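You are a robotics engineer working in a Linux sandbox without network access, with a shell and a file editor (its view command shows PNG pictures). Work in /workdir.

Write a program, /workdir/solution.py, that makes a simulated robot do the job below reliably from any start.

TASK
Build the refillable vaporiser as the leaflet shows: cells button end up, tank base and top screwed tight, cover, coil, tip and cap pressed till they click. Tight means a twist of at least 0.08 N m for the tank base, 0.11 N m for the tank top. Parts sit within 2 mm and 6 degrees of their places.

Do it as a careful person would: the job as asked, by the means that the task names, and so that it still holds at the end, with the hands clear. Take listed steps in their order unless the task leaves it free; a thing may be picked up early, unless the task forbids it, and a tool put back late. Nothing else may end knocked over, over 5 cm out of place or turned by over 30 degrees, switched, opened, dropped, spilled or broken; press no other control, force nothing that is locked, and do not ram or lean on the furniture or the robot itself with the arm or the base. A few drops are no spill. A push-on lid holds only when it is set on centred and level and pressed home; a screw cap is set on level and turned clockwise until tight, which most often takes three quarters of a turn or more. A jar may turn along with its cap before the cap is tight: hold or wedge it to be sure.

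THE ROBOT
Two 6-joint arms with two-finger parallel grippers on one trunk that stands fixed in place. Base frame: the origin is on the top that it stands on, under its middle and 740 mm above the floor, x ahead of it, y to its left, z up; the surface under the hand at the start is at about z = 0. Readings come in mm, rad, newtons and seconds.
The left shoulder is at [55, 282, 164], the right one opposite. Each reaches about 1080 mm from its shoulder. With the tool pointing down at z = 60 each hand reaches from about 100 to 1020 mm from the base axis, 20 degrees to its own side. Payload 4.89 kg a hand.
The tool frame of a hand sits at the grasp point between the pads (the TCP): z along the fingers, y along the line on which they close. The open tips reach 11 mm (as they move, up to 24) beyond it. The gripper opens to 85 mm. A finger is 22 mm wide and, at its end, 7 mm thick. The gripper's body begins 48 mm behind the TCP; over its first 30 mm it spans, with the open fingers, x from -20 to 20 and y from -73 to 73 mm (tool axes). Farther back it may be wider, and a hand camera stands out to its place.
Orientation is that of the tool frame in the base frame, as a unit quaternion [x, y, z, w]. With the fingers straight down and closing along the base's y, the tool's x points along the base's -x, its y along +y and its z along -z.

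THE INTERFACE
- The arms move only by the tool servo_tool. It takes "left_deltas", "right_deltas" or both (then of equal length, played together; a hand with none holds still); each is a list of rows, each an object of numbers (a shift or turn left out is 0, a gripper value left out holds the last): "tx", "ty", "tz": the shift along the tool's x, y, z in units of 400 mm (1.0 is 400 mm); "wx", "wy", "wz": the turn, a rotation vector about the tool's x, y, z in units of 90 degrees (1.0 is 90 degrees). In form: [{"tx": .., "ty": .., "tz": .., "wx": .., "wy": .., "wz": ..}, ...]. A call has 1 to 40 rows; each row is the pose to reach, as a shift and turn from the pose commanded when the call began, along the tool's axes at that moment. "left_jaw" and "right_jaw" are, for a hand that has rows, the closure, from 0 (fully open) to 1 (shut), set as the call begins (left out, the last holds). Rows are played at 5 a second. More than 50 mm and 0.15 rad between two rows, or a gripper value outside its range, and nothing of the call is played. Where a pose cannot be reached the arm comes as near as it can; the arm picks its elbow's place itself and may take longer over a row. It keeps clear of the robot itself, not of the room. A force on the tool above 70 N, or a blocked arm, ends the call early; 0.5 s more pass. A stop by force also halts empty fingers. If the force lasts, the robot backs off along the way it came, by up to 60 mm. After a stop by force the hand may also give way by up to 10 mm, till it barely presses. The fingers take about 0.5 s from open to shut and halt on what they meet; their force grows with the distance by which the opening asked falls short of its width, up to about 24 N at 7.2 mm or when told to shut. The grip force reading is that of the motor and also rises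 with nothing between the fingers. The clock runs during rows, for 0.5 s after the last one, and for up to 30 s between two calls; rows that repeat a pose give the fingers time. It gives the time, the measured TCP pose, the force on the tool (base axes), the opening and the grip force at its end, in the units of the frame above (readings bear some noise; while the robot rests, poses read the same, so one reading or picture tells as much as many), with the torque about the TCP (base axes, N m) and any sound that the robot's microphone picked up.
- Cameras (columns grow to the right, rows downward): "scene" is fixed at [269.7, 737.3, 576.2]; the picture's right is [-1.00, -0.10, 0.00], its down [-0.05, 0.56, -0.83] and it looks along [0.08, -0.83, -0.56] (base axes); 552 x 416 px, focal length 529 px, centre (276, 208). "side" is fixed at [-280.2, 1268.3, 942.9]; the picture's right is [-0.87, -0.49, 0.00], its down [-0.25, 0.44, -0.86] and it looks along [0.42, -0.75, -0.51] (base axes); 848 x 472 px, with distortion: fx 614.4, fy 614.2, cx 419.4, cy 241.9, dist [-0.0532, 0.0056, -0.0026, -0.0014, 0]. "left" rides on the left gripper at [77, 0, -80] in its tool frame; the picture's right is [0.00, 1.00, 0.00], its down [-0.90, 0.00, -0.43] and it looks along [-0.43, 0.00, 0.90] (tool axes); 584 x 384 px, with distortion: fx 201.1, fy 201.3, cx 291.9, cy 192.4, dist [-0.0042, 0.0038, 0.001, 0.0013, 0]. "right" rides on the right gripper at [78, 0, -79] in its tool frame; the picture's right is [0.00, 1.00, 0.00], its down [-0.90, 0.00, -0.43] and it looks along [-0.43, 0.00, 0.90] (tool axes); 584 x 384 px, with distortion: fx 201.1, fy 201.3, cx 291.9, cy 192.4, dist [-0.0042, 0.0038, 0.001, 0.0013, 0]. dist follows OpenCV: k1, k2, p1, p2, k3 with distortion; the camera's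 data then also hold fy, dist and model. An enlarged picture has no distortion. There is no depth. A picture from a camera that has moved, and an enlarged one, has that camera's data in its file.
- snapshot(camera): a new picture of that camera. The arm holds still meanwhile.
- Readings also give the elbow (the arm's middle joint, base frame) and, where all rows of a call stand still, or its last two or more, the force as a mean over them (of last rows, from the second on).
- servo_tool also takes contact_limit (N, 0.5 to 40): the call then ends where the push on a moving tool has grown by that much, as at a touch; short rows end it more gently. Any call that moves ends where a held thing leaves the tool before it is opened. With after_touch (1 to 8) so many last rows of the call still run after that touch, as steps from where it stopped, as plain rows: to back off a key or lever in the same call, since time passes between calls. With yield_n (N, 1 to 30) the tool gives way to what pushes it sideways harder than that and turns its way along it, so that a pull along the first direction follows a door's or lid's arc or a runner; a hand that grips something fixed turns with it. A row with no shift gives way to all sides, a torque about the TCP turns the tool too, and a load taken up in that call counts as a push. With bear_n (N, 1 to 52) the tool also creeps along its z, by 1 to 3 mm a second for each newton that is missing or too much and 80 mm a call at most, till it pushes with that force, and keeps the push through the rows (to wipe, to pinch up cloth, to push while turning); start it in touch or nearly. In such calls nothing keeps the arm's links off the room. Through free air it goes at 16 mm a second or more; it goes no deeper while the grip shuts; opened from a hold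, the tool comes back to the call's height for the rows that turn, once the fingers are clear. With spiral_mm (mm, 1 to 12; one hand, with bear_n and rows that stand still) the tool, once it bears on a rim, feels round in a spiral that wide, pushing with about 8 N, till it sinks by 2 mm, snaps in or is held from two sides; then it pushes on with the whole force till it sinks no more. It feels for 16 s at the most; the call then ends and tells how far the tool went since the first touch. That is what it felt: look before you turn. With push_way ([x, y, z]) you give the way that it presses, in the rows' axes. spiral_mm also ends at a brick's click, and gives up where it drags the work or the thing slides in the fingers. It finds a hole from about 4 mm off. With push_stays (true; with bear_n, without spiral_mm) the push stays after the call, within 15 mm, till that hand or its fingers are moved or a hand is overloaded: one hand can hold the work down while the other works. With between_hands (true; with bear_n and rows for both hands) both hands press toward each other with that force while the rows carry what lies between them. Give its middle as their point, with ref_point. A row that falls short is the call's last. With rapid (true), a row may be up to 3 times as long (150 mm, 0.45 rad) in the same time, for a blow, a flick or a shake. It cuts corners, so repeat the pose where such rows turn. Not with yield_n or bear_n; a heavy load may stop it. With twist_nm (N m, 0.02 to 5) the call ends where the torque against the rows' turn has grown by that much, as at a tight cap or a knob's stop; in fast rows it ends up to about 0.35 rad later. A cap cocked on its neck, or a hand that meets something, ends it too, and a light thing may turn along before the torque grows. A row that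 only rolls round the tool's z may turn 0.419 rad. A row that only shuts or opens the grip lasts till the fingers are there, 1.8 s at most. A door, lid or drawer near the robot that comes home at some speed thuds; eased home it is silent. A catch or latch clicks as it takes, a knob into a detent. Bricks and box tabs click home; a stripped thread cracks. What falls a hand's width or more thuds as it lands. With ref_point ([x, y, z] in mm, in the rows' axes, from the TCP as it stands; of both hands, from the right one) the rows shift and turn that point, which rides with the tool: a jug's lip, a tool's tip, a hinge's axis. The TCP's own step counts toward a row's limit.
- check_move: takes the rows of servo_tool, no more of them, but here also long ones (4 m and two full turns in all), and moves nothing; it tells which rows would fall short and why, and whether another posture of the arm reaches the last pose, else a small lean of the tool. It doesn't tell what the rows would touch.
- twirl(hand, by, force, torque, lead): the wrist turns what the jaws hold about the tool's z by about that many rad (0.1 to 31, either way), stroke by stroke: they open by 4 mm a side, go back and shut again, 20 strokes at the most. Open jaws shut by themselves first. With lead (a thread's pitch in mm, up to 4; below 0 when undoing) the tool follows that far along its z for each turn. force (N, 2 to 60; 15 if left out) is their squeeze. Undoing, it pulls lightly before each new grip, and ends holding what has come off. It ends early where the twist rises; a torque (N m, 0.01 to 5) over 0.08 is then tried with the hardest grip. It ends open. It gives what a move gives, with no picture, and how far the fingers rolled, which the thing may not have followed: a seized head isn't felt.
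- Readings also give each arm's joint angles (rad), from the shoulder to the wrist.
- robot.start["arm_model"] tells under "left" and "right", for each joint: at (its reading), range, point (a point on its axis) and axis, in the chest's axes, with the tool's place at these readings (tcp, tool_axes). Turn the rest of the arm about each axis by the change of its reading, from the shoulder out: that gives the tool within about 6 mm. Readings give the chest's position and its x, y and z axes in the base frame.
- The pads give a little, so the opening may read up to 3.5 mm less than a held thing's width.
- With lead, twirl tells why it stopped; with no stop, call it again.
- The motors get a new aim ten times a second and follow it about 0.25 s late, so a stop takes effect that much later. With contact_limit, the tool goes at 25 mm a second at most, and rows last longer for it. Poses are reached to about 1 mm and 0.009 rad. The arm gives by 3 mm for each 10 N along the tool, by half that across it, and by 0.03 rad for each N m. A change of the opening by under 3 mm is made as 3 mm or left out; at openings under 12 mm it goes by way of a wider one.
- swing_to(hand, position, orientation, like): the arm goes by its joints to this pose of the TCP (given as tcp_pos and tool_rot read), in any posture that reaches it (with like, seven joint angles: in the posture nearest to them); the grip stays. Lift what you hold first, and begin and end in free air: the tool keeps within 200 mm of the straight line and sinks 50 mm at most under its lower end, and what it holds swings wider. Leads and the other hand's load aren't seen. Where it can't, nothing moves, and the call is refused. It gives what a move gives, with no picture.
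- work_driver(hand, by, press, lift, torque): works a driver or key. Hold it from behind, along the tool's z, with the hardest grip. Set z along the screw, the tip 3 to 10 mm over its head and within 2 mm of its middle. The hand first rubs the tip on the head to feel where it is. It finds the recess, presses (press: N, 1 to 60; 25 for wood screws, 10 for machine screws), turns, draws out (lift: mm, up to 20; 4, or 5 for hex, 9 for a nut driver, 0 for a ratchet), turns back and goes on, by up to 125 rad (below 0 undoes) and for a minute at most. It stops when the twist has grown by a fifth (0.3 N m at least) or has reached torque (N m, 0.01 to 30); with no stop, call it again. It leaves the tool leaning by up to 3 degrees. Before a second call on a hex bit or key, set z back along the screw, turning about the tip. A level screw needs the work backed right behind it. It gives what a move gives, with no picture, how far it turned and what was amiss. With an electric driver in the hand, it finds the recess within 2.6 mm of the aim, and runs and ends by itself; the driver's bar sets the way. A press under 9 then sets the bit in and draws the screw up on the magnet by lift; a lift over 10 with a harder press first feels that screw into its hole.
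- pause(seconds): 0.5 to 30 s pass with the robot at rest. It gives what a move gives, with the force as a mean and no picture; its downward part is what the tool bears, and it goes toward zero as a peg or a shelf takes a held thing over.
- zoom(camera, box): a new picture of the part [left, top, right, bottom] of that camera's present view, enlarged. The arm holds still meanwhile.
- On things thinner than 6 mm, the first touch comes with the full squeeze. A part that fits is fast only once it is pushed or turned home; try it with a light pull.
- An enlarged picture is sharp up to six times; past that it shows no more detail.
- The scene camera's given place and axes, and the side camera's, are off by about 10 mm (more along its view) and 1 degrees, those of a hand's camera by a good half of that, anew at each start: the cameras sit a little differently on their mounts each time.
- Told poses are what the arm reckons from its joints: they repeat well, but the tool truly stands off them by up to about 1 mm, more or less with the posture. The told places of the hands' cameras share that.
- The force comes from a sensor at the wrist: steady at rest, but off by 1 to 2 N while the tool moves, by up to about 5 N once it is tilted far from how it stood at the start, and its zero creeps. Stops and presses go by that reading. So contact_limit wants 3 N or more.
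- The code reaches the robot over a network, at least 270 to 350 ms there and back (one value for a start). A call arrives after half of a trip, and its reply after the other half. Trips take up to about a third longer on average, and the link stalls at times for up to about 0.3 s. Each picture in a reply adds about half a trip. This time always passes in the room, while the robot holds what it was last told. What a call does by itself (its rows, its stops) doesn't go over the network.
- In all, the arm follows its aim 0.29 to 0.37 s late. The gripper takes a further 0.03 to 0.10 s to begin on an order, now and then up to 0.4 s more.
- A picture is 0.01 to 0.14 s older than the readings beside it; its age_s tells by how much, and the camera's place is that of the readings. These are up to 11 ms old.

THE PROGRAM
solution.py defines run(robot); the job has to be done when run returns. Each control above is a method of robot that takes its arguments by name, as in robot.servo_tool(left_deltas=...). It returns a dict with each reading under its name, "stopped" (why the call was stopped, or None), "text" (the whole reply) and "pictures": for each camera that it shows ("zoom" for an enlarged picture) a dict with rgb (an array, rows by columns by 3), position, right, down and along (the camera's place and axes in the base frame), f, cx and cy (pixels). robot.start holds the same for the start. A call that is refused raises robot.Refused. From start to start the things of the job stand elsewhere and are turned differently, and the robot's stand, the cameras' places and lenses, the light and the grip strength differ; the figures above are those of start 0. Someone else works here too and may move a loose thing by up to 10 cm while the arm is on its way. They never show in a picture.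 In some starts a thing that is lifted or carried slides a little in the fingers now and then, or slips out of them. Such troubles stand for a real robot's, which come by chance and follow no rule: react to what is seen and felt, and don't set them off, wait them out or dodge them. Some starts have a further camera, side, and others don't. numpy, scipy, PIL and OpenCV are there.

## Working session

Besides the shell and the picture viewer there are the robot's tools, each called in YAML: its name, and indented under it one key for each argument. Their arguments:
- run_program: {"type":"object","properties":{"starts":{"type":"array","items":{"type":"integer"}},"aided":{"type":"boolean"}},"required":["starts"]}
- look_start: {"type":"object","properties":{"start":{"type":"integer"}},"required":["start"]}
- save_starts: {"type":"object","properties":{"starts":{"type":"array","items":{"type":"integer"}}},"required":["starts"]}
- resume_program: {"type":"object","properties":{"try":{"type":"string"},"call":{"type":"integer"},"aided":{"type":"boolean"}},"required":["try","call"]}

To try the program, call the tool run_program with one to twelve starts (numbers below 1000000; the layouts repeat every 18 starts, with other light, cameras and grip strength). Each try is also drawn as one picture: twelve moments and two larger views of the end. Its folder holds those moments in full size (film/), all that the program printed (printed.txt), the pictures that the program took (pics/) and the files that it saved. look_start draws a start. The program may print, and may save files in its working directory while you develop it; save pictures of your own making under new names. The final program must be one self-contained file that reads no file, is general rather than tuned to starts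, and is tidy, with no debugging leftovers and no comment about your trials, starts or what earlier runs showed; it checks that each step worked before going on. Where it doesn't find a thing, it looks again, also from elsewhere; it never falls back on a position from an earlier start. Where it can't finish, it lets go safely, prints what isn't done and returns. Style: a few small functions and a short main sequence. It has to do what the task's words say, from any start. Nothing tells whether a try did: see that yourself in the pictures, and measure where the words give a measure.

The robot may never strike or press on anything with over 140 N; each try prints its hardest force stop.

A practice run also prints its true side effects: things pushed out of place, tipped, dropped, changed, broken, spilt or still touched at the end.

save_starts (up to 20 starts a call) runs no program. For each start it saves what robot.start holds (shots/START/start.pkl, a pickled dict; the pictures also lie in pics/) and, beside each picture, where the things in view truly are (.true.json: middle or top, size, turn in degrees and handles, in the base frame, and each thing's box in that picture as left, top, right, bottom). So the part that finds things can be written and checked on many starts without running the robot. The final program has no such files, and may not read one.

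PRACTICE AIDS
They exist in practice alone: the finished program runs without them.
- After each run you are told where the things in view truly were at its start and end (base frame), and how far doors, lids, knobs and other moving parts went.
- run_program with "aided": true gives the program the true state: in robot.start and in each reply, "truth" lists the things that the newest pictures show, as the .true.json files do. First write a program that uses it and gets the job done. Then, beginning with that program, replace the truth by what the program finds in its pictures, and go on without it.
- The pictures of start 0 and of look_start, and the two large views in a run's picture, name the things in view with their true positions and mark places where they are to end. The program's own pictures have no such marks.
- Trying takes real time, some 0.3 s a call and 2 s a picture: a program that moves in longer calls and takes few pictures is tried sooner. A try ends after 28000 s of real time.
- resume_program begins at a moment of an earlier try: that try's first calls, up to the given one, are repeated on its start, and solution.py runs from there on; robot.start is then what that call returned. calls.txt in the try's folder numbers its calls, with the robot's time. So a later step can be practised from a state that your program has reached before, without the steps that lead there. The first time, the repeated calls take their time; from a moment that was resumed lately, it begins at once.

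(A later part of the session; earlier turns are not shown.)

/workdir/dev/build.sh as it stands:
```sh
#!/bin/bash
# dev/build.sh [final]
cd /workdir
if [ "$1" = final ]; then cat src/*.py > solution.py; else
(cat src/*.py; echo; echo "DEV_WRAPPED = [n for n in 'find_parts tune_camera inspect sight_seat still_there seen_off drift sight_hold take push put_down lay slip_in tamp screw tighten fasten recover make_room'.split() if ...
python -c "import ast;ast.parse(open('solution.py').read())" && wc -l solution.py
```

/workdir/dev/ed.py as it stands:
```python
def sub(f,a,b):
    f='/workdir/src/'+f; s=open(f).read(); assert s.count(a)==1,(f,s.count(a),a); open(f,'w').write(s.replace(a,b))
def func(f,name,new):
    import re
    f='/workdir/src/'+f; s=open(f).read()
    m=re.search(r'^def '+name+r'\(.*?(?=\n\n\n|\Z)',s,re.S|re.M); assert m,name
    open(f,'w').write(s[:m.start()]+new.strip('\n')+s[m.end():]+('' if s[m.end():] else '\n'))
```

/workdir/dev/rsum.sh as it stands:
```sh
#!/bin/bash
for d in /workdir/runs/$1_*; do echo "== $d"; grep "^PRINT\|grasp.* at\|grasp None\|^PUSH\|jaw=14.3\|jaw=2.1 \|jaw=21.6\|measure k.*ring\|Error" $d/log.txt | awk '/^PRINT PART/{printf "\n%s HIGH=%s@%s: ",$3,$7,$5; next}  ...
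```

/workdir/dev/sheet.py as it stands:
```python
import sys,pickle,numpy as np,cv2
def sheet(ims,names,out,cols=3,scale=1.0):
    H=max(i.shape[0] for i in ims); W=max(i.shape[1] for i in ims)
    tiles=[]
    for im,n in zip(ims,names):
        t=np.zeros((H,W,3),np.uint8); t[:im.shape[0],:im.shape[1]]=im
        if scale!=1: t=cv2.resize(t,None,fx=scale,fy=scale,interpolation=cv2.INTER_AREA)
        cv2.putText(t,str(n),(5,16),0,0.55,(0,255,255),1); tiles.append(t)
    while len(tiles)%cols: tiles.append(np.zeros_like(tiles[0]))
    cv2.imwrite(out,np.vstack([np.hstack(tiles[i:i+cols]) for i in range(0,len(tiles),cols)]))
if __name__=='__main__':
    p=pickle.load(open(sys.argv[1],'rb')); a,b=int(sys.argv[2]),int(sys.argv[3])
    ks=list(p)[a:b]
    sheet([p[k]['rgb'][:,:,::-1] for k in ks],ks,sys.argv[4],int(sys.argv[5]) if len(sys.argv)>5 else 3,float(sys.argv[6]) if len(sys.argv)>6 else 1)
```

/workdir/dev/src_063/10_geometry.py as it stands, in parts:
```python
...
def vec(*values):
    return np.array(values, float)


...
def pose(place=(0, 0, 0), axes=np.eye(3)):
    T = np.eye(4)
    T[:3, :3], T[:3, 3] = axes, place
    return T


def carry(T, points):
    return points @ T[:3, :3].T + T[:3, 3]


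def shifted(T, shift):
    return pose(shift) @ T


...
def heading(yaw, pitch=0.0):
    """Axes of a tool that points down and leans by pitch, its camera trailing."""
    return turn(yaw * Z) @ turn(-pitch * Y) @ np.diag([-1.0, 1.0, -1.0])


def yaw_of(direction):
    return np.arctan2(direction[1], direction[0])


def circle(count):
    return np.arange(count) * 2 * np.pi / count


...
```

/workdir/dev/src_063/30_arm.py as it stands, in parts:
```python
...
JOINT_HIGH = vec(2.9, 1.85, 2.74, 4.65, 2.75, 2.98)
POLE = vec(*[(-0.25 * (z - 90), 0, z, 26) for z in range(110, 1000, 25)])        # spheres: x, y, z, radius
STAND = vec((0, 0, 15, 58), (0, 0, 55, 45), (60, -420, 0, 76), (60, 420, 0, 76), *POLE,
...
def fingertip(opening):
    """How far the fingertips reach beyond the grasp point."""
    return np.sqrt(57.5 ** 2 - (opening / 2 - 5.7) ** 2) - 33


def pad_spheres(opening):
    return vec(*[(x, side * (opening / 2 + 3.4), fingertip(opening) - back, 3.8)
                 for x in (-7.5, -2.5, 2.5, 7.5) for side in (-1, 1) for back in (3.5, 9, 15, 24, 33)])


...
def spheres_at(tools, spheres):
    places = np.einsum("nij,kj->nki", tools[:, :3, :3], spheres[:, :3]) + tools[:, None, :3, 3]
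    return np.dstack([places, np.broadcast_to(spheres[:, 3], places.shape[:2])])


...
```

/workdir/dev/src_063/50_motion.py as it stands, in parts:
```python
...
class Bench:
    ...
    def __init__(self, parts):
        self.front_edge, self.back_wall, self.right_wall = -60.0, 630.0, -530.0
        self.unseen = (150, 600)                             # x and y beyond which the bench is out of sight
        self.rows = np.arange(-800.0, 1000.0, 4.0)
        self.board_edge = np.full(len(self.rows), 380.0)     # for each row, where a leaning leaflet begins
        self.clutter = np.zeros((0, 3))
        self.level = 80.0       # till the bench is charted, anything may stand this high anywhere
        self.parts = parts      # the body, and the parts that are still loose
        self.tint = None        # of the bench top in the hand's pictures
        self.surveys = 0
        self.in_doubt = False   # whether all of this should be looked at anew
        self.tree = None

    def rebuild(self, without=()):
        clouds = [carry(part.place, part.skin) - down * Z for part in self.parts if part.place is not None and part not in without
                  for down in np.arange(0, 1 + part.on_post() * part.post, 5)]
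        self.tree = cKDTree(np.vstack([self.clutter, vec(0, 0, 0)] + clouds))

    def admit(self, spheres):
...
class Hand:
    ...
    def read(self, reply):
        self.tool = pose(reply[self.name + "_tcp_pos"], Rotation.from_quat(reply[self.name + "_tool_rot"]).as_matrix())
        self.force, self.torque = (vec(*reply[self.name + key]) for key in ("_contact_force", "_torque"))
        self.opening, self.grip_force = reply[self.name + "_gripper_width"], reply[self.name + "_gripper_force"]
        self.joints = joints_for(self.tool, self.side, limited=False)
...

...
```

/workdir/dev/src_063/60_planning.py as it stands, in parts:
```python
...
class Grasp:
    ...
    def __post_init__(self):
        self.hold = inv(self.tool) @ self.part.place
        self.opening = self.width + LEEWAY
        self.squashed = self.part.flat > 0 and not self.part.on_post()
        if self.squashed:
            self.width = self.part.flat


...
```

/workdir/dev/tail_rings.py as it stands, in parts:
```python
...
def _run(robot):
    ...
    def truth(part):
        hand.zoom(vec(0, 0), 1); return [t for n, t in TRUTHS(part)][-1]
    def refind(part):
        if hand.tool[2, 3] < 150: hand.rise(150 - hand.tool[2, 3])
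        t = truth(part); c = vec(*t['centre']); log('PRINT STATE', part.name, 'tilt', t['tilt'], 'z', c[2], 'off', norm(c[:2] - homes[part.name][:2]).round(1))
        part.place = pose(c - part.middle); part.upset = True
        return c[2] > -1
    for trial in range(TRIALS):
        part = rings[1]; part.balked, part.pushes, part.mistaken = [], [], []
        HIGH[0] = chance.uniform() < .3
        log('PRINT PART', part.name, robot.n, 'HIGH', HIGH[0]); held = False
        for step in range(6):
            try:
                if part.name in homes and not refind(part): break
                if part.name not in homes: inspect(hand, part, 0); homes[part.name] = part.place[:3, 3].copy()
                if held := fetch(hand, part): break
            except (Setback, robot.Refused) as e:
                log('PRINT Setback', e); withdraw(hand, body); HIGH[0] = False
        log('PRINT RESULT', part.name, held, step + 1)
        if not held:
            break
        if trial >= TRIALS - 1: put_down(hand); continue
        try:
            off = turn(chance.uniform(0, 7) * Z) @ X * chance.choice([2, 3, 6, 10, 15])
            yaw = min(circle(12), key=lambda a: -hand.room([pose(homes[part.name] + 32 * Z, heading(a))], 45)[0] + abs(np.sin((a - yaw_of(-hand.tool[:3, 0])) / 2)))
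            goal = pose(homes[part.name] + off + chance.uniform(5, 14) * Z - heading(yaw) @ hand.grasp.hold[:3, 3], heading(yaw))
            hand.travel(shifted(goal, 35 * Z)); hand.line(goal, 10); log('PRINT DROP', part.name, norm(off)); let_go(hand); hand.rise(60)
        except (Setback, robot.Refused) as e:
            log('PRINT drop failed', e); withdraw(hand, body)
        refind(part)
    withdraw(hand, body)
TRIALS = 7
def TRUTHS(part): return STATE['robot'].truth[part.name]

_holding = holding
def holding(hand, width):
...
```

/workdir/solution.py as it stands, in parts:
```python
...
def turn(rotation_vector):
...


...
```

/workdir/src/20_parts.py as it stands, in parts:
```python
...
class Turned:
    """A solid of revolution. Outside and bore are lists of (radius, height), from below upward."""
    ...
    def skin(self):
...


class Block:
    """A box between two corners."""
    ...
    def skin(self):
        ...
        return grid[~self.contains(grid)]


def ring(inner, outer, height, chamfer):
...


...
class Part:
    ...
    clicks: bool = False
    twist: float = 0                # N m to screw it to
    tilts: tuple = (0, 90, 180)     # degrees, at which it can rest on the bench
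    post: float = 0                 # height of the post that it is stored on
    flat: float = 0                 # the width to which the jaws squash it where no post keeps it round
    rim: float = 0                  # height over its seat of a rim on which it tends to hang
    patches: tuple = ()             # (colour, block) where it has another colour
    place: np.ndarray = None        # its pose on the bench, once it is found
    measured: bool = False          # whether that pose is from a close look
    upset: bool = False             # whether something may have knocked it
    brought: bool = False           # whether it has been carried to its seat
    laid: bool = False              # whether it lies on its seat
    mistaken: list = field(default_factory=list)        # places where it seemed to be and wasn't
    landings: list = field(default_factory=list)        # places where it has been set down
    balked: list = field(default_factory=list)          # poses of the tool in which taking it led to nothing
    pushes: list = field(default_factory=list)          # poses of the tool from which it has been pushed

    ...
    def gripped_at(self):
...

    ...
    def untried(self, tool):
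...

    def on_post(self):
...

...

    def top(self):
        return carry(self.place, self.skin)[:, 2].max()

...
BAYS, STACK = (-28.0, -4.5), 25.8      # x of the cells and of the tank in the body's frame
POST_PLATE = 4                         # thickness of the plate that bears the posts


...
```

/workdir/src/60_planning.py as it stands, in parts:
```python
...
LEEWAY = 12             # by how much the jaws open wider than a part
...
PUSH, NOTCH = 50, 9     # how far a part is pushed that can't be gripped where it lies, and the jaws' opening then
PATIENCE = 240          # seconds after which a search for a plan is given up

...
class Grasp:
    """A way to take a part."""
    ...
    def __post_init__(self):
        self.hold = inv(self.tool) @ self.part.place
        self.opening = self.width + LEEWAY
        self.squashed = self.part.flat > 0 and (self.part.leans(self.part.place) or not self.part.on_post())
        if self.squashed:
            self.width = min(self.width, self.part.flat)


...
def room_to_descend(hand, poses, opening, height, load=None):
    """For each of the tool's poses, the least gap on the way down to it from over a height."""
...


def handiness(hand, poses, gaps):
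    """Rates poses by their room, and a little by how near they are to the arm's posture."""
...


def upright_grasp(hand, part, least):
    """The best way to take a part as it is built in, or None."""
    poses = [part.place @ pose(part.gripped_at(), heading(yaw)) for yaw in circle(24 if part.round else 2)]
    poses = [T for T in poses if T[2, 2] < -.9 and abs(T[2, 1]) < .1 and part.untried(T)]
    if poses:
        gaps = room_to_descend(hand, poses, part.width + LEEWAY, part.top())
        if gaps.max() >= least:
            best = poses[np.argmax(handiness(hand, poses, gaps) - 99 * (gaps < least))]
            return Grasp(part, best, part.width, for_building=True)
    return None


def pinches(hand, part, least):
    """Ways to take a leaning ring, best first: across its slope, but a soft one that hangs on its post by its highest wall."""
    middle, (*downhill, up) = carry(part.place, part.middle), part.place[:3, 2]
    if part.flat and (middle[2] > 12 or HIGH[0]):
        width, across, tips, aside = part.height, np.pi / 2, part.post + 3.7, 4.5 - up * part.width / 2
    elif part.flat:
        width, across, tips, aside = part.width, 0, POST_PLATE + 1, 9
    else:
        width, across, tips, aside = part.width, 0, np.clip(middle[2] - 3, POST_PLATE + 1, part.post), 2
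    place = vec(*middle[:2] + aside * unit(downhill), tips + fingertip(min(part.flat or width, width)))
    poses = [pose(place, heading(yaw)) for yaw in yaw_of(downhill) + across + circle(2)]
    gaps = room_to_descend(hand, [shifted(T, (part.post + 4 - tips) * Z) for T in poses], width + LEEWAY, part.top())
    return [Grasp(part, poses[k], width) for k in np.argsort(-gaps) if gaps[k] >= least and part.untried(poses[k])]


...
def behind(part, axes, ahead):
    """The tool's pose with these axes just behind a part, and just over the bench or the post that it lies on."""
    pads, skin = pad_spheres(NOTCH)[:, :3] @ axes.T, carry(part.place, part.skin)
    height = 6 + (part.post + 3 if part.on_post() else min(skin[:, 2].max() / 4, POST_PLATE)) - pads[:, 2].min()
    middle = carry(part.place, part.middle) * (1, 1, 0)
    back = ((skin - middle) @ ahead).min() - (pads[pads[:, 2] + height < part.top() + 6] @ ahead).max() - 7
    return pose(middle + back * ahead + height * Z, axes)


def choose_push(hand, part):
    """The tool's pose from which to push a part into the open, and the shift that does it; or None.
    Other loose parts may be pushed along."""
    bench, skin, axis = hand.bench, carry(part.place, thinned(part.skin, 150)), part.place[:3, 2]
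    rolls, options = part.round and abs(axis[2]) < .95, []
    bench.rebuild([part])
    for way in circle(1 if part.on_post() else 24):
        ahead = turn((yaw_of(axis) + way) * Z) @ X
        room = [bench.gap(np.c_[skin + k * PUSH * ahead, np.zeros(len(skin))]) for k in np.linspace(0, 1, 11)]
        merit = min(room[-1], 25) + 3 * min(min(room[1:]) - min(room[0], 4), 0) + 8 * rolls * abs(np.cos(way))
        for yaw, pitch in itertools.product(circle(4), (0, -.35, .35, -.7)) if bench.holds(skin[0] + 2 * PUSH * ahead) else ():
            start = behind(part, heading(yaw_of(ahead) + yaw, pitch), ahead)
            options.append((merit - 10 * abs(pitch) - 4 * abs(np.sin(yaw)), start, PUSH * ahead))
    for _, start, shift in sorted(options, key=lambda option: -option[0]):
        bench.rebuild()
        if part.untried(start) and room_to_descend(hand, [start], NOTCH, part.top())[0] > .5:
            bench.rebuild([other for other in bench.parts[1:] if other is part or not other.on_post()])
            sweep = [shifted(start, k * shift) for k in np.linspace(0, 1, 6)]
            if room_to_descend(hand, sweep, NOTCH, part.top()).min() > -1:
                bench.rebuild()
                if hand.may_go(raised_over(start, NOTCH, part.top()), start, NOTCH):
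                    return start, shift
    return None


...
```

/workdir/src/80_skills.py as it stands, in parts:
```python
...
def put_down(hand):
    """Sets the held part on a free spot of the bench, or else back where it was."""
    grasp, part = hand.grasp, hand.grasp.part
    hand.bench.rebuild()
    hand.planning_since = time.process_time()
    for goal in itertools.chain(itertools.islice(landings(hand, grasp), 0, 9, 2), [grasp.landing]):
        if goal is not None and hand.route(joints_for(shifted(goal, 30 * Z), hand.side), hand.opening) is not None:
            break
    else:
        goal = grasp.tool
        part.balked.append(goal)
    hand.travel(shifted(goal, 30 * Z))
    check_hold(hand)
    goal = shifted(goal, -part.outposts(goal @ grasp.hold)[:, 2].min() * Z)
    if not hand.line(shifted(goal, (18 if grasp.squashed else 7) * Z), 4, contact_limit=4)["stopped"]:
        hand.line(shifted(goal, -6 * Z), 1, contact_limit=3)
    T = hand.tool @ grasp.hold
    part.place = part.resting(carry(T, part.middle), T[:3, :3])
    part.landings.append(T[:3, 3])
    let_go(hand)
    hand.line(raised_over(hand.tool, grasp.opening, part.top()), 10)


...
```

run_program:
  starts: [146,147,148,149]
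  aided: true

```text
start 146: the program ran to its end; ended at 380 s after 180 calls; force stops 0; side effects: none; picture: runs/066_start146/film.png
truly, at the start (base frame, mm): vaporiser body middle [256.0, 112.0, 38.0], turned -58.0 degrees; battery cell middle [272.0, 200.0, 33.0], turned 115.0 degrees; battery cell middle [408.0, 95.0, 33.0], turned -95.0 degrees; air ring middle [334.0, -79.0, 17.0], turned -90.0 degrees; seal ring middle [334.0, -131.0, 16.0], turned -90.0 degrees; tank tube middle [470.0, 67.0, 13.0], turned -39.0 degrees; cell cover middle [447.0, -12.0, 8.0], turned 94.0 degrees; tank base middle [352.0, -220.0, 15.0], turned -71.0 degrees; heating coil middle [300.0, 27.0, 6.0], turned -60.0 degrees; tank top middle [574.0, -209.0, 12.0], turned -86.0 degrees; drip tip middle [364.0, 141.0, 8.0], turned -123.0 degrees; dust cap middle [274.0, -237.0, 7.0], turned 28.0 degrees; leaflet middle [614.0, 41.0, 133.0], turned -89.0 degrees; dosing plunger middle [384.0, 406.0, 63.0], turned -90.0 degrees; dosing plunger middle [384.0, 450.0, 63.0], turned -90.0 degrees; dosing plunger middle [384.0, 494.0, 63.0], turned -90.0 degrees
truly, at the end (base frame, mm): vaporiser body middle [256.0, 112.0, 38.0], turned -58.0 degrees; battery cell middle [272.0, 200.0, 33.0], turned 115.0 degrees; battery cell middle [408.0, 95.0, 33.0], turned -95.0 degrees; air ring middle [333.0, -79.0, 17.0], turned -87.0 degrees; seal ring middle [340.0, -106.0, 11.0], turned -49.0 degrees; tank tube middle [470.0, 67.0, 13.0], turned -39.0 degrees; cell cover middle [447.0, -12.0, 8.0], turned 94.0 degrees; tank base middle [352.0, -220.0, 15.0], turned -71.0 degrees; tank top middle [574.0, -209.0, 12.0], turned -86.0 degrees; drip tip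 middle [364.0, 141.0, 8.0], turned -123.0 degrees; dust cap middle [274.0, -237.0, 7.0], turned 28.0 degrees; leaflet middle [614.0, 41.0, 133.0], turned -89.0 degrees

start 147: the program ran to its end; ended at 316 s after 169 calls; force stops 0; side effects: none; picture: runs/066_start147/film.png
truly, at the start (base frame, mm): vaporiser body middle [365.0, -15.0, 38.0], turned -148.0 degrees; battery cell middle [468.0, 135.0, 33.0], turned 92.0 degrees; battery cell middle [371.0, -109.0, 33.0], turned 137.0 degrees; air ring middle [334.0, -179.0, 17.0], turned -90.0 degrees; seal ring middle [334.0, -231.0, 16.0], turned -90.0 degrees; tank tube middle [323.0, -371.0, 13.0], turned -66.0 degrees; cell cover middle [289.0, 217.0, 8.0], turned -134.0 degrees; tank base middle [304.0, 138.0, 15.0], turned -164.0 degrees; heating coil middle [166.0, -203.0, 6.0], turned 15.0 degrees; tank top middle [479.0, 81.0, 12.0], turned 163.0 degrees; drip tip middle [234.0, -217.0, 8.0], turned 50.0 degrees; dust cap middle [285.0, -34.0, 7.0], turned 38.0 degrees; leaflet middle [618.0, 29.0, 133.0], turned -92.0 degrees; dosing plunger middle [384.0, 306.0, 63.0], turned -90.0 degrees; dosing plunger middle [384.0, 350.0, 63.0], turned -90.0 degrees; dosing plunger middle [384.0, 394.0, 63.0], turned -90.0 degrees
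truly, at the end (base frame, mm): vaporiser body middle [365.0, -15.0, 38.0], turned -148.0 degrees; battery cell middle [468.0, 135.0, 33.0], turned 92.0 degrees; battery cell middle [371.0, -109.0, 33.0], turned 137.0 degrees; air ring middle [334.0, -179.0, 17.0], turned -90.0 degrees; seal ring middle [303.0, -228.0, 4.0], turned -89.0 degrees; tank tube middle [323.0, -371.0, 13.0], turned -66.0 degrees; cell cover middle [289.0, 217.0, 8.0], turned -134.0 degrees; tank base middle [304.0, 138.0, 15.0], turned -164.0 degrees; heating coil middle [166.0, -203.0, 6.0], turned 15.0 degrees; tank top middle [479.0, 81.0, 12.0], turned 163.0 degrees; drip tip middle [234.0, -217.0, 8.0], turned 50.0 degrees; dust cap middle [285.0, -34.0, 7.0], turned 38.0 degrees; leaflet middle [618.0, 29.0, 133.0], turned -92.0 degrees

start 148: the program ran to its end; ended at 393 s after 199 calls; force stops 1, the hardest at 70 N; side effects: none; picture: runs/066_start148/film.png
truly, at the start (base frame, mm): vaporiser body middle [351.0, 21.0, 38.0], turned 108.0 degrees; battery cell middle [252.0, 211.0, 33.0], turned 112.0 degrees; battery cell middle [278.0, 0.0, 33.0], turned -154.0 degrees; air ring middle [284.0, -129.0, 17.0], turned -90.0 degrees; seal ring middle [284.0, -181.0, 16.0], turned -90.0 degrees; tank tube middle [172.0, 215.0, 13.0], turned -78.0 degrees; cell cover middle [157.0, -4.0, 8.0], turned -89.0 degrees; tank base middle [183.0, -168.0, 15.0], turned 97.0 degrees; heating coil middle [314.0, -259.0, 6.0], turned 74.0 degrees; tank top middle [224.0, -110.0, 12.0], turned -159.0 degrees; drip tip middle [232.0, -275.0, 8.0], turned -100.0 degrees; dust cap middle [310.0, -72.0, 7.0], turned -146.0 degrees; leaflet middle [549.0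, 43.0, 133.0], turned -89.0 degrees; dosing plunger middle [334.0, 356.0, 63.0], turned -90.0 degrees; dosing plunger middle [334.0, 400.0, 63.0], turned -90.0 degrees
truly, at the end (base frame, mm): vaporiser body middle [351.0, 21.0, 38.0], turned 108.0 degrees; battery cell middle [252.0, 211.0, 33.0], turned 112.0 degrees; battery cell middle [278.0, 0.0, 33.0], turned -154.0 degrees; air ring middle [284.0, -129.0, 17.0], turned -90.0 degrees; seal ring middle [-7.0, -60.0, 14.0], turned 2.0 degrees; tank tube middle [172.0, 215.0, 13.0], turned -78.0 degrees; cell cover middle [157.0, -4.0, 8.0], turned -89.0 degrees; tank base middle [183.0, -168.0, 15.0], turned 97.0 degrees; heating coil middle [314.0, -259.0, 6.0], turned 74.0 degrees; tank top middle [224.0, -110.0, 12.0], turned -159.0 degrees; drip tip middle [232.0, -275.0, 8.0], turned -100.0 degrees; dust cap middle [310.0, -72.0, 7.0], turned -146.0 degrees

start 149: the program ran to its end; ended at 416 s after 209 calls; force stops 0; side effects: none; picture: runs/066_start149/film.png
truly, at the start (base frame, mm): vaporiser body middle [162.0, 196.0, 38.0], turned 148.0 degrees; battery cell middle [353.0, 190.0, 33.0], turned -129.0 degrees; battery cell middle [180.0, 22.0, 33.0], turned -130.0 degrees; air ring middle [234.0, -179.0, 17.0], turned -90.0 degrees; seal ring middle [234.0, -231.0, 16.0], turned -90.0 degrees; tank tube middle [256.0, -43.0, 13.0], turned 100.0 degrees; cell cover middle [320.0, -1.0, 8.0], turned -95.0 degrees; tank base middle [260.0, -310.0, 15.0], turned 129.0 degrees; heating coil middle [140.0, -28.0, 6.0], turned 118.0 degrees; tank top middle [74.0, -55.0, 12.0], turned -170.0 degrees; drip tip middle [310.0, -88.0, 8.0], turned -151.0 degrees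; dust cap middle [134.0, -241.0, 7.0], turned -64.0 degrees; leaflet middle [530.0, -51.0, 133.0], turned -89.0 degrees; leaflet middle [508.0, 565.0, 133.0], turned -90.0 degrees; dosing plunger middle [284.0, 306.0, 63.0], turned -90.0 degrees; dosing plunger middle [284.0, 350.0, 63.0], turned -90.0 degrees
truly, at the end (base frame, mm): vaporiser body middle [162.0, 196.0, 38.0], turned 148.0 degrees; battery cell middle [353.0, 190.0, 33.0], turned -129.0 degrees; battery cell middle [180.0, 22.0, 33.0], turned -130.0 degrees; air ring middle [234.0, -179.0, 17.0], turned -90.0 degrees; seal ring middle [210.0, -212.0, 5.0], turned 21.0 degrees; tank tube middle [256.0, -43.0, 13.0], turned 100.0 degrees; cell cover middle [320.0, -1.0, 8.0], turned -95.0 degrees; tank base middle [260.0, -310.0, 15.0], turned 129.0 degrees; heating coil middle [140.0, -28.0, 6.0], turned 118.0 degrees; tank top middle [74.0, -55.0, 12.0], turned -170.0 degrees; drip tip middle [310.0, -88.0, 8.0], turned -151.0 degrees; dust cap middle [134.0, -241.0, 7.0], turned -64.0 degrees; leaflet middle [530.0, -51.0, 133.0], turned -89.0 degrees
```

```bash
cd /workdir; dev/rsum.sh 066; grep -n -B8 -A3 "stopped.*force\|70 N\|above" runs/066_start148/log.txt | grep -v "fit k\|search\|STILL\|SIGHT" | cut -c1-170 | head -30; python - <<'E'
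import sys,glob,cv2
sys.path.insert(0,'/workdir/dev')
from sheet import sheet
fs=sorted(glob.glob('/workdir/runs/066_*/k*_wall_*'))[:15]
sheet([cv2.imread(f) for f in fs],[f[23:] for f in fs],'/tmp/s.png',3,.75)
E
```

```text
== /workdir/runs/066_start146

seal HIGH=True@63: m0 m0 => True 1 | [t35 z15.0 o4.4] 
seal HIGH=True@86: [t35 z15.0 o4.4] m36 (w2.3/0.0 Fz4) !the fingers missed the sea! [t28 z12.0 o22.1] m33 (w1.2/0.1 Fz0.4) !the fingers missed the sea! [t21 z11.0 o25.4] m23 PUSH [t21 z11.0 o25.4] m18 (w2.8/0.1 Fz-0.1) !the fingers missed the sea! [t21 z11.0 o25.7] m18 (w1.6/0.0 Fz0) !the fingers missed the sea! [t21 z11.0 o25.7] m20 PUSH => False 6 | 
== /workdir/runs/066_start147

seal HIGH=True@63: m0 m0 => True 1 | [t37 z14.0 o5.7] 
seal HIGH=True@86: [t37 z14.0 o5.7] m33 (w2.9/0.1 Fz0.1) !the fingers missed the sea! [t9 z4.0 o27.6] m0 !the fingers met something ! [t9 z4.0 o27.6] m0 PUSH [t9 z4.0 o30.2] m0 !the fingers met something ! [t9 z4.0 o30.2] m0 !the fingers met something ! [t9 z4.0 o30.2] m0 PUSH => False 6 | 
== /workdir/runs/066_start148

seal HIGH=False@63: m0 m0 => True 1 | [t37 z14.0 o6.3] 
seal HIGH=False@86: [t37 z14.0 o6.3] m38 (w6.8/37.2 Fz8.1) !the seal ring has slipped ! [t43 z11.0 o18.4] m37 (w15.0/3.9 Fz0.9) [t0 z2.0 o314.9] m0 (w13.9/5.7 Fz3) => True 3 | [t37 z14.0 o5.9] 
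seal HIGH=True@147: [t37 z14.0 o5.9] m37 (w1.7/0.1 Fz0.6) !the fingers missed the sea! [t90 z14.0 o314.7] mNone !the seal ring is not where! [t90 z14.0 o314.7] mNone !the seal ring is not where! [t90 z14.0 o314.7] mNone !the seal ring is not where! [t90 z14.0 o314.7] mNone !the seal ring is not where! [t90 z14.0 o314.7] mNone !the seal ring is not where! => False 6 | 
== /workdir/runs/066_start149

seal HIGH=True@63: m0 m0 => True 1 | [t36 z15.0 o4.7] 
seal HIGH=False@86: [t36 z15.0 o4.7] m36 (w7.7/33.1 Fz2.9) [t0 z2.0 o508.8] m0 (w14.9/2.9 Fz4) => True 2 | [t168 z5.0 o31.0] 
seal HIGH=False@131: [t168 z5.0 o31.0] m0 !the fingers met something ! [t168 z5.0 o31.0] m0 !the fingers met something ! [t168 z5.0 o31.0] m0 PUSH [t168 z5.0 o31.0] m0 !the fingers met something ! [t168 z5.0 o31.0] m0 !the fingers met something ! [t168 z5.0 o31.0] m0 PUSH => False 6 | 
93-   #96 t184 l5 contact=5 p 283 -179.9 42.1 F 0.2 0.4 0.7 Tz 0.01 w 16.0 0.0 
100-   #99 t187 l2 jaw=2.1 p 283.1 -180.5 45.3 F 0 1.7 8.1 Tz 0.02 w 6.8 37.2 
101:   #101 t189 l2  p 285.3 -179.4 47.7 F 0.1 0.8 0.6 Tz 0.01 w 2.0 0.1 stops so far: 1, the hardest at 70 N | stopped in row 2 passed its limit at 70 N (the readings ar
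102:   #102 t191 l3  p 282.2 -180.5 63.2 F 0.1 0.6 0.5 Tz -0.01 w 2.0 0.1 stops so far: 1, the hardest at 70 N
103-PRINT Setback the seal ring has slipped out
104-RECOVER body cpu 51
105:   #105 t194 l2 jaw=15.6 p 282.3 -180.4 63.1 F 0.6 0.6 0.5 Tz -0.01 w 16.0 0.2 stops so far: 1, the hardest at 70 N
106:   #106 t195 l4  p 282.3 -180.3 103.5 F 0.3 0.8 0.2 Tz 0.0 w 16.0 0.1 stops so far: 1, the hardest at 70 N
107:   #107 t197 l5  p 282.3 -180.3 150.4 F -0.1 0.8 0.2 Tz -0.02 w 16.0 0.0 stops so far: 1, the hardest at 70 N
108-PRINT STATE seal ring tilt 43 z 11.0 off 18.4
109-  grasp building=True pitch -0>0 w 28.8 at [ 301.  -187.    32.5] yaw -15
110-INSPECT seal ring cpu 51
111:   #109 t204 l19 jaw=45 p 375.7 -206.6 147.8 F -0.1 0.3 0.6 Tz 0.0 w 44.9 0.0 stops so far: 1, the hardest at 70 N
112:   #111 t207 l6 jaw=45 p 275.8 -179 121.7 F 0.3 0.6 0.9 Tz -0.01 w 44.9 0.2 stops so far: 1, the hardest at 70 N
113-  identify seal ring 0.14 [ 298.6 -185.2   11.7] yaw -22.1 z[0.531, -0.216, 0.819] (vs truth@112 [-1.4  1.4  2.2] tilt 43 yaw -154.0)
114-  measure k[17, 18] seal ring 37:0.34 37:0.36 36:0.31 36:0.32 36:0.28 36:0.30 24:0.28 24:0.28 24:0.25 24:0.28 25:0.22 26:0.22 7:0.23 9:0.23 2:0.22 3:0.22 4:0.22 6:0.2
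115-   #113 check_move every row is in reach
116-  grasp building=False pitch -0>0 w 15.8 at [ 308.5 -188.3   29.5] yaw -16
117-TAKE cpu 56
118:   #114 t214 l4 jaw=40.8 p 308.9 -187.7 56.2 F -0.2 0.6 0.6 Tz -0.01 w 40.8 0.1 stops so far: 1, the hardest at 70 N
122:   #116 t217 l6 contact=5 p 308.8 -187.7 29.7 F 0.1 0.3 0.8 Tz 0.03 w 40.8 0.2 stops so far: 1, the hardest at 70 N
129:   #119 t220 l2 jaw=14.3 p 308.7 -187.8 29.9 F -0.4 0.2 0.9 Tz 0.03 w 15.0 3.9 stops so far: 1, the hardest at 70 N
130:   #120 t222 l2  p 308.5 -187.6 40.2 F 0 0.4 -0.1 Tz 0.02 w 15.0 2.6 stops so far: 1, the hardest at 70 N
131:   #121 t223 l3  p 308.8 -188.1 56.3 F 0.1 0.8 -0.2 Tz -0.01 w 15.0 3.3 stops so far: 1, the hardest at 70 N
132-PUT_DOWN cpu 57
133:   #122 t228 l14  p 205.9 113.7 60.5 F -0.2 0.8 0.7 Tz 0.02 w 15.0 3.4 stops so far: 1, the hardest at 70 N
134-  slide 0.0
135:   #123 t230 l5 contact=4 p 207 113.4 48.4 F 0 1 0.7 Tz 0.02 w 15.0 3.0 stops so far: 1, the hardest at 70 N
136:   #124 t236 l26 contact=3 p 206.7 113.5 29.5 F -0.1 0.8 0.4 Tz 0.01 w 15.0 2.9 stops so far: 1, the hardest at 70 N | stopped in row 22 changed by as much as was ask
137:   #125 t237 l2 jaw=40.8 p 206.7 113.5 29.5 F 0.1 0.8 0.7 Tz 0.01 w 40.8 0.0 stops so far: 1, the hardest at 70 N
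```

View /tmp/s.png

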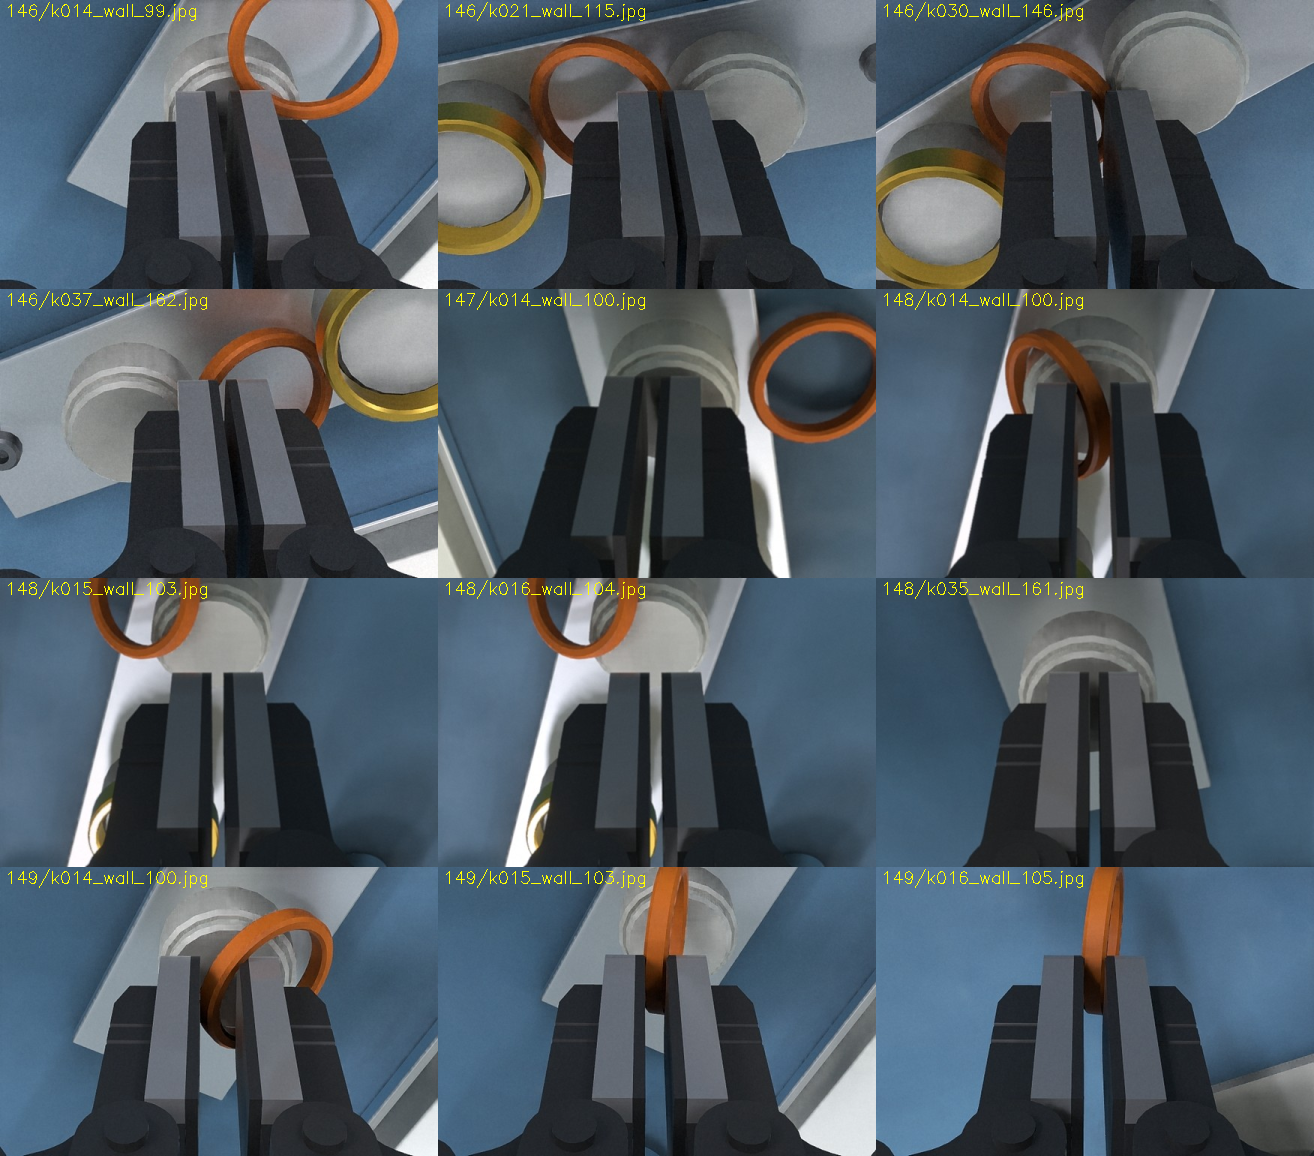

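```bash
cd /workdir; cat src/45_chart.py; python - <<'E'
import sys; sys.path.insert(0,'dev')
from ed import *
sub('60_planning.py','self.width = min(self.width, self.part.flat)','self.width = self.part.flat')
sub('80_skills.py','(18 if grasp.squashed else 7) * Z','7 * Z')
func('60_planning.py','pinches','''def pinches(hand, part, least):
    """Ways to take a leaning ring across its slope, with the pads clear of the rack even when they have shut. Best first."""
    middle, width, asides = carry(part.place, part.middle), part.flat or part.width, np.arange(-9, 10)
    tips = POST_PLATE + 1.5 if part.flat else np.clip(middle[2] - 3, POST_PLATE + 1.5, part.post)
    grasps = []
    for yaw in yaw_of(part.place[:3, 2]) + circle(2):
        poses = np.array([pose((*middle[:2], tips + fingertip(width)), heading(yaw)) @ pose(aside * X) for aside in asides])
        gaps = hand.bench.rack.query(spheres_at(poses, pad_spheres(width))[..., :3])[0].min(1) - PAD_RADIUS
        best = np.argmax(np.minimum(gaps, 1.5) - .15 * abs(asides))
        room = room_to_descend(hand, [shifted(poses[best], (part.post + 7 - tips) * Z)], part.width + LEEWAY, part.top())[0]
        if gaps[best] > -1 and room >= least - 4 and part.untried(poses[best]):
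            grasps.append((room, Grasp(part, poses[best], part.width)))
    return [grasp for _, grasp in sorted(grasps, key=lambda pair: -pair[0])]
''')
sub('30_arm.py','''fingertip(opening) - back, 3.8)''','''fingertip(opening) - back, PAD_RADIUS)''')
sub('30_arm.py','''POLE = vec(''','''PAD_RADIUS = 3.8
POLE = vec(''')
func('60_planning.py','upright_grasp','''def upright_grasp(hand, part, least):
    """The best way to take a part as it is built in, or None. A ring that is squashed may be taken a little off its middle."""
    asides = (0, -5, 5) if part.flat and not part.on_post() else (0,)
    poses = [part.place @ pose(part.gripped_at(), heading(yaw)) @ pose(aside * X)
             for yaw in circle(24 if part.round else 2) for aside in asides]
    poses = [T for T in poses if T[2, 2] < -.9 and abs(T[2, 1]) < .1 and part.untried(T)]
    if poses:
        gaps = room_to_descend(hand, poses, part.width + LEEWAY, part.top())
        if gaps.max() >= least:
            off = norm([(inv(part.place) @ T)[:2, 3] for T in poses], axis=1)
            best = poses[np.argmax(handiness(hand, poses, gaps) - 99 * (gaps < least) - 9 * (off > 1) * (gaps > 8))]
            return Grasp(part, best, part.width, for_building=True)
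    return None
''')
E
```

```text
# ------------------------------------------------------- charting the bench

def grid(step):
    """Points of the bench top, by x and y."""
    x, y = np.mgrid[-120:800:step, -760:640:step].astype(np.float32)
    return np.dstack([x, y, 0 * x])


def gather(views, colour, points):
    """For each view, how clearly it shows the colour at each point; NaN where it doesn't show the point."""
    shown = np.full((len(views), *points.shape[:-1]), np.nan, np.float32)
    for view, values in zip(views, shown):
        pixels = view.project(points)
        free = view.shows_freely(pixels)
        values[free] = view.share(colour, pixels[free])
    return shown


def table_tint(views):
    points = grid(10)[18:48, 45:105]
    pixels = [(view, (seen := view.project(points))[view.shows_freely(seen)]) for view in views]
    return np.median(np.vstack([sample(np.dstack(tints(view.rgb)[:2]), at) for view, at in pixels]), 0)


def table_behind(views, points):
    """How clearly any view sees the table through each point; NaN where none shows the point."""
    return np.fmax.reduce(gather(views, "table", points))


def chart_room(bench, views):
    """Finds the bench's edges and the leaflets that lean on it."""
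    top = grid(4)
    seen = table_behind(views, top)
    table = ndimage.binary_opening(seen > .5, np.ones((7, 7)))
    bench.front_edge = top[table.sum(1) > .6 * np.isfinite(seen).sum(1), 0, 0].min() + 8
    bench.back_wall = top[table.sum(1) > 10, 0, 0].max() - 12
    bench.right_wall = top[0, table.sum(0) > 10, 1].min() + 12
    bench.unseen = 150, top[0, np.isfinite(seen[85:140]).mean(0) > .7, 1].max()
    holes = sum(table_behind(views, top + z * vec(BOARD_SLOPE, 0, 1)) > .5 for z in (15, 40, 70, 100, 140, 180))
    board = (table_behind(views, top + 2 * Z) < .5) & (holes < 2) & (top[..., 0] > 300)
    board = ndimage.binary_opening(board, np.ones((3, 5)))
    board = ndimage.binary_propagation(ndimage.binary_opening(board, np.ones((3, 45))), mask=board)
    edge = np.where(board, top[..., 0] - 3, 2000).min(0)
    edge[edge > ndimage.minimum_filter1d(edge, 41) + 40] = 2000       # shade beside a leaflet
    bench.rows, bench.board_edge = top[0, :, 1], ndimage.minimum_filter1d(edge, 7)


def distance_to(parts, points):
    """How far each point lies from the parts, seen from above."""
    shadows = [carry(part.place, np.vstack([part.skin, part.middle]))[:, :2] for part in parts if part.place is not None]
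    return cKDTree(np.vstack(shadows + [vec(0, 0)])).query(points[..., :2], distance_upper_bound=200)[0]


def chart_clutter(bench, views):
    """Finds what else stands on the bench, layer by layer: space is free where a view sees the table through it."""
    for view, part in itertools.product(views, bench.parts):
        if part.place is not None:
            view.screen(np.insert(part.outposts(part.place), 3, part.size / 6, axis=1))
    top, clutter, stems = grid(4), [], False
    taken = (table_behind(views, top + 2 * Z) < .5) & bench.holds(top)
    from_robot = np.min([norm(top - foot * (1, 1, 0), axis=2) for foot in (0 * X, SHOULDER, SHOULDER * (1, -1, 1))], 0)
    posted = [part for part in bench.parts if part.on_post()]
    allowed = (ndimage.binary_dilation(taken, iterations=3) & (from_robot > 115) & (top[..., 0] > SHOULDER[0])
               & (distance_to(bench.parts, top) > 9) & (distance_to(posted, top) > 17))
    taken = ndimage.binary_opening(taken & allowed, np.ones((2, 2)))
    for height in (2, 8, 14, 20, 28, 38, *range(50, TALLEST, 10)):
        if height < 135:        # what gets this high may end in a pin that is too thin to be seen
            solid = allowed.copy()
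            solid[allowed] = np.nan_to_num(table_behind(views, top[allowed] + height * Z), nan=height < 25) < .5
            heads = stems & ndimage.binary_opening(solid, np.hypot(*np.mgrid[-2:3, -2:3]) < 2.5)
            taken = heads | solid & ndimage.binary_dilation(taken)
        if height == 70:        # and what gets this high may be a thin stem that bears a head
            stems = ndimage.binary_dilation(taken, iterations=3)
        clutter.append(top[taken] + height * Z)
    bench.clutter = np.vstack(clutter)


def likely_spots(bench, views, part, colour):
    """The places where the views agree on a patch of a colour of the part that no other part accounts for."""
    points = grid(3)
    spread = min(part.size / 2.2, 12) / 3
    score = np.zeros(points.shape[:2], np.float32)
    heights = (8, 30) if part.size > 30 else (8, part.post + 3 if part.post else part.height)
    for height in {"glass": [part.height], "sheen": [16]}.get(colour, heights):
        shown = gather(views, colour, points + height * Z)
        mean = np.nansum(shown, 0) / (np.isfinite(shown).sum(0) + .5)
        score = np.maximum(score, ndimage.gaussian_filter(mean, spread) - ndimage.gaussian_filter(mean, 2.5 * spread))
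    peaks = (score == ndimage.maximum_filter(score, 7)) & (score > 0.01) & bench.holds(points) & (points[..., 1] < 470)
    spots = points[peaks][np.argsort(-score[peaks])]
    return spots[distance_to([other for other in bench.parts if other is not part], spots) > 8]
```

```bash
cd /workdir; python - <<'E'
import sys; sys.path.insert(0,'dev')
from ed import *
sub('60_planning.py',' - 9 * (off > 1) * (gaps > 8))]',' - .4 * off)]')
sub('60_planning.py','''    grasps = []
    for yaw in yaw_of(part.place[:3, 2]) + circle(2):''','''    rack, grasps = cKDTree(hand.bench.rack()), []
    for yaw in yaw_of(part.place[:3, 2]) + circle(2):''')
sub('60_planning.py','gaps = hand.bench.rack.query(','gaps = rack.query(')
sub('20_parts.py','''    measured: bool = False  ''','''    home: np.ndarray = None         # where its post stands
    measured: bool = False  ''')
sub('20_parts.py','''    def top(self):''','''    def post_skin(self):
        radius = self.width / 2 - 1
        stub = [(radius - inward, self.post + 2) for inward in (2, 6, 10)]
        return self.home + Turned([(radius, 0), (radius, self.post), *stub]).skin()

    def top(self):''')
sub('50_motion.py','''        self.tint = None   ''','''        self.rings = [part for part in parts if part.post]
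        self.tint = None   ''')
sub('50_motion.py','''        clouds = [carry(part.place, part.skin) - down * Z for part in self.parts if part.place is not None and part not in without
                  for down in np.arange(0, 1 + part.on_post() * part.post, 5)]
        self.tree = cKDTree(np.vstack([self.clutter, vec(0, 0, 0)] + clouds))
''','''        for ring in self.rings:
            if ring.on_post() and not ring.upset:
                ring.home = ring.place[:3, 3] * (1, 1, 0)
        clouds = [carry(part.place, part.skin) for part in self.parts if part.place is not None and part not in without]
        if not any(part.on_post() for part in without):
            clouds.append(self.rack())
        self.tree = cKDTree(np.vstack([self.clutter, vec(0, 0, 0)] + clouds))

    def rack(self):
        """Points on the posts that the rings came on, and on the plate under them."""
        clouds = [ring.post_skin() for ring in self.rings if ring.home is not None]
        if len(clouds) == 2:
            a, b = (ring.home for ring in self.rings)
            clouds.append(carry(pose((a + b) / 2, turn(yaw_of(b - a) * Z)), RACK_PLATE))
        return np.vstack(clouds + [vec(0, 0, 0)])
''')
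sub('20_parts.py','''POST_PLATE = 4                         # thickness of the plate that bears the posts''','''POST_PLATE = 4                         # thickness of the plate that bears the posts
RACK_PLATE = Block((-62, -19.5, 0), (62, 19.5, POST_PLATE)).skin()''')
sub('60_planning.py','height = 6 + (part.post + 3 if part.on_post() else','height = 6 + (part.post + 4 if part.on_post() else')
sub('60_planning.py','''    rolls, options = part.round and abs(axis[2]) < .95, []
''','''    rolls, options = part.round and abs(axis[2]) < .95, []
    length = NUDGE if part.on_post() else PUSH
''')
sub('60_planning.py','skin + k * PUSH * ahead','skin + k * length * ahead')
sub('60_planning.py','start, PUSH * ahead))','start, length * ahead))')
sub('60_planning.py','''PATIENCE = 240 ''','''NUDGE = 19              # and how far a ring that hangs on its post
PATIENCE = 240 ''')
s=open('dev/tail_rings.py').read()
s=s[:s.index('_holding = holding')].replace("part = rings[1]","part = rings[1 if trial != 3 else 0]").replace("[2, 3, 6, 10, 15]","[2, 3, 6, 10, 15, 22]").replace("range(6)","range(7)").replace("TRIALS = 7","TRIALS = 8").replace("if trial >= TRIALS - 1","if trial >= TRIALS - 1 or part is rings[0]")
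open('dev/tail_rings.py','w').write(s)
E
sed -n '/^def behind/,/^def seat_poses/p' src/60_planning.py; dev/build.sh; cat dev/tail_rings.py >> solution.py
```

```text
def behind(part, axes, ahead):
    """The tool's pose with these axes just behind a part, and just over the bench or the post that it lies on."""
    pads, skin = pad_spheres(NOTCH)[:, :3] @ axes.T, carry(part.place, part.skin)
    height = 6 + (part.post + 4 if part.on_post() else min(skin[:, 2].max() / 4, POST_PLATE)) - pads[:, 2].min()
    middle = carry(part.place, part.middle) * (1, 1, 0)
    back = ((skin - middle) @ ahead).min() - (pads[pads[:, 2] + height < part.top() + 6] @ ahead).max() - 7
    return pose(middle + back * ahead + height * Z, axes)


def choose_push(hand, part):
    """The tool's pose from which to push a part into the open, and the shift that does it; or None.
    Other loose parts may be pushed along."""
    bench, skin, axis = hand.bench, carry(part.place, thinned(part.skin, 150)), part.place[:3, 2]
    rolls, options = part.round and abs(axis[2]) < .95, []
    length = NUDGE if part.on_post() else PUSH
    bench.rebuild([part])
    for way in circle(1 if part.on_post() else 24):
        ahead = turn((yaw_of(axis) + way) * Z) @ X
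        room = [bench.gap(np.c_[skin + k * length * ahead, np.zeros(len(skin))]) for k in np.linspace(0, 1, 11)]
        merit = min(room[-1], 25) + 3 * min(min(room[1:]) - min(room[0], 4), 0) + 8 * rolls * abs(np.cos(way))
        for yaw, pitch in itertools.product(circle(4), (0, -.35, .35, -.7)) if bench.holds(skin[0] + 2 * PUSH * ahead) else ():
            start = behind(part, heading(yaw_of(ahead) + yaw, pitch), ahead)
            options.append((merit - 10 * abs(pitch) - 4 * abs(np.sin(yaw)), start, length * ahead))
    for _, start, shift in sorted(options, key=lambda option: -option[0]):
        bench.rebuild()
        if part.untried(start) and room_to_descend(hand, [start], NOTCH, part.top())[0] > .5:
            bench.rebuild([other for other in bench.parts[1:] if other is part or not other.on_post()])
            sweep = [shifted(start, k * shift) for k in np.linspace(0, 1, 6)]
            if room_to_descend(hand, sweep, NOTCH, part.top()).min() > -1:
                bench.rebuild()
                if hand.may_go(raised_over(start, NOTCH, part.top()), start, NOTCH):
                    return start, shift
    return None


def seat_poses(body_place, part, yaws):
1987 solution.py
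```

```bash
cd /workdir; python - <<'E'
import sys; sys.path.insert(0,'dev')
from ed import *
func('60_planning.py','behind','''def behind(part, axes, ahead):
    """The tool's pose with these axes just behind a part, and a little over the bench or the post that it lies on."""
    pads, skin = pad_spheres(NOTCH)[:, :3] @ axes.T, carry(part.place, part.skin)
    level, lowest = part.post + 7.5 if part.on_post() else min(part.top() / 4, POST_PLATE), pads[:, 2].min()
    middle = carry(part.place, part.middle) * (1, 1, 0)
    back = ((skin - middle) @ ahead).min() - (pads[pads[:, 2] - lowest < max(part.top() - level, 1)] @ ahead).max() - 7
    return pose(middle + back * ahead + (6 + level - lowest) * Z, axes)
''')
sub('60_planning.py','NUDGE = 19','NUDGE = 15')
E
dev/build.sh; cat dev/tail_rings.py >> solution.py
```

```text
1987 solution.py
```

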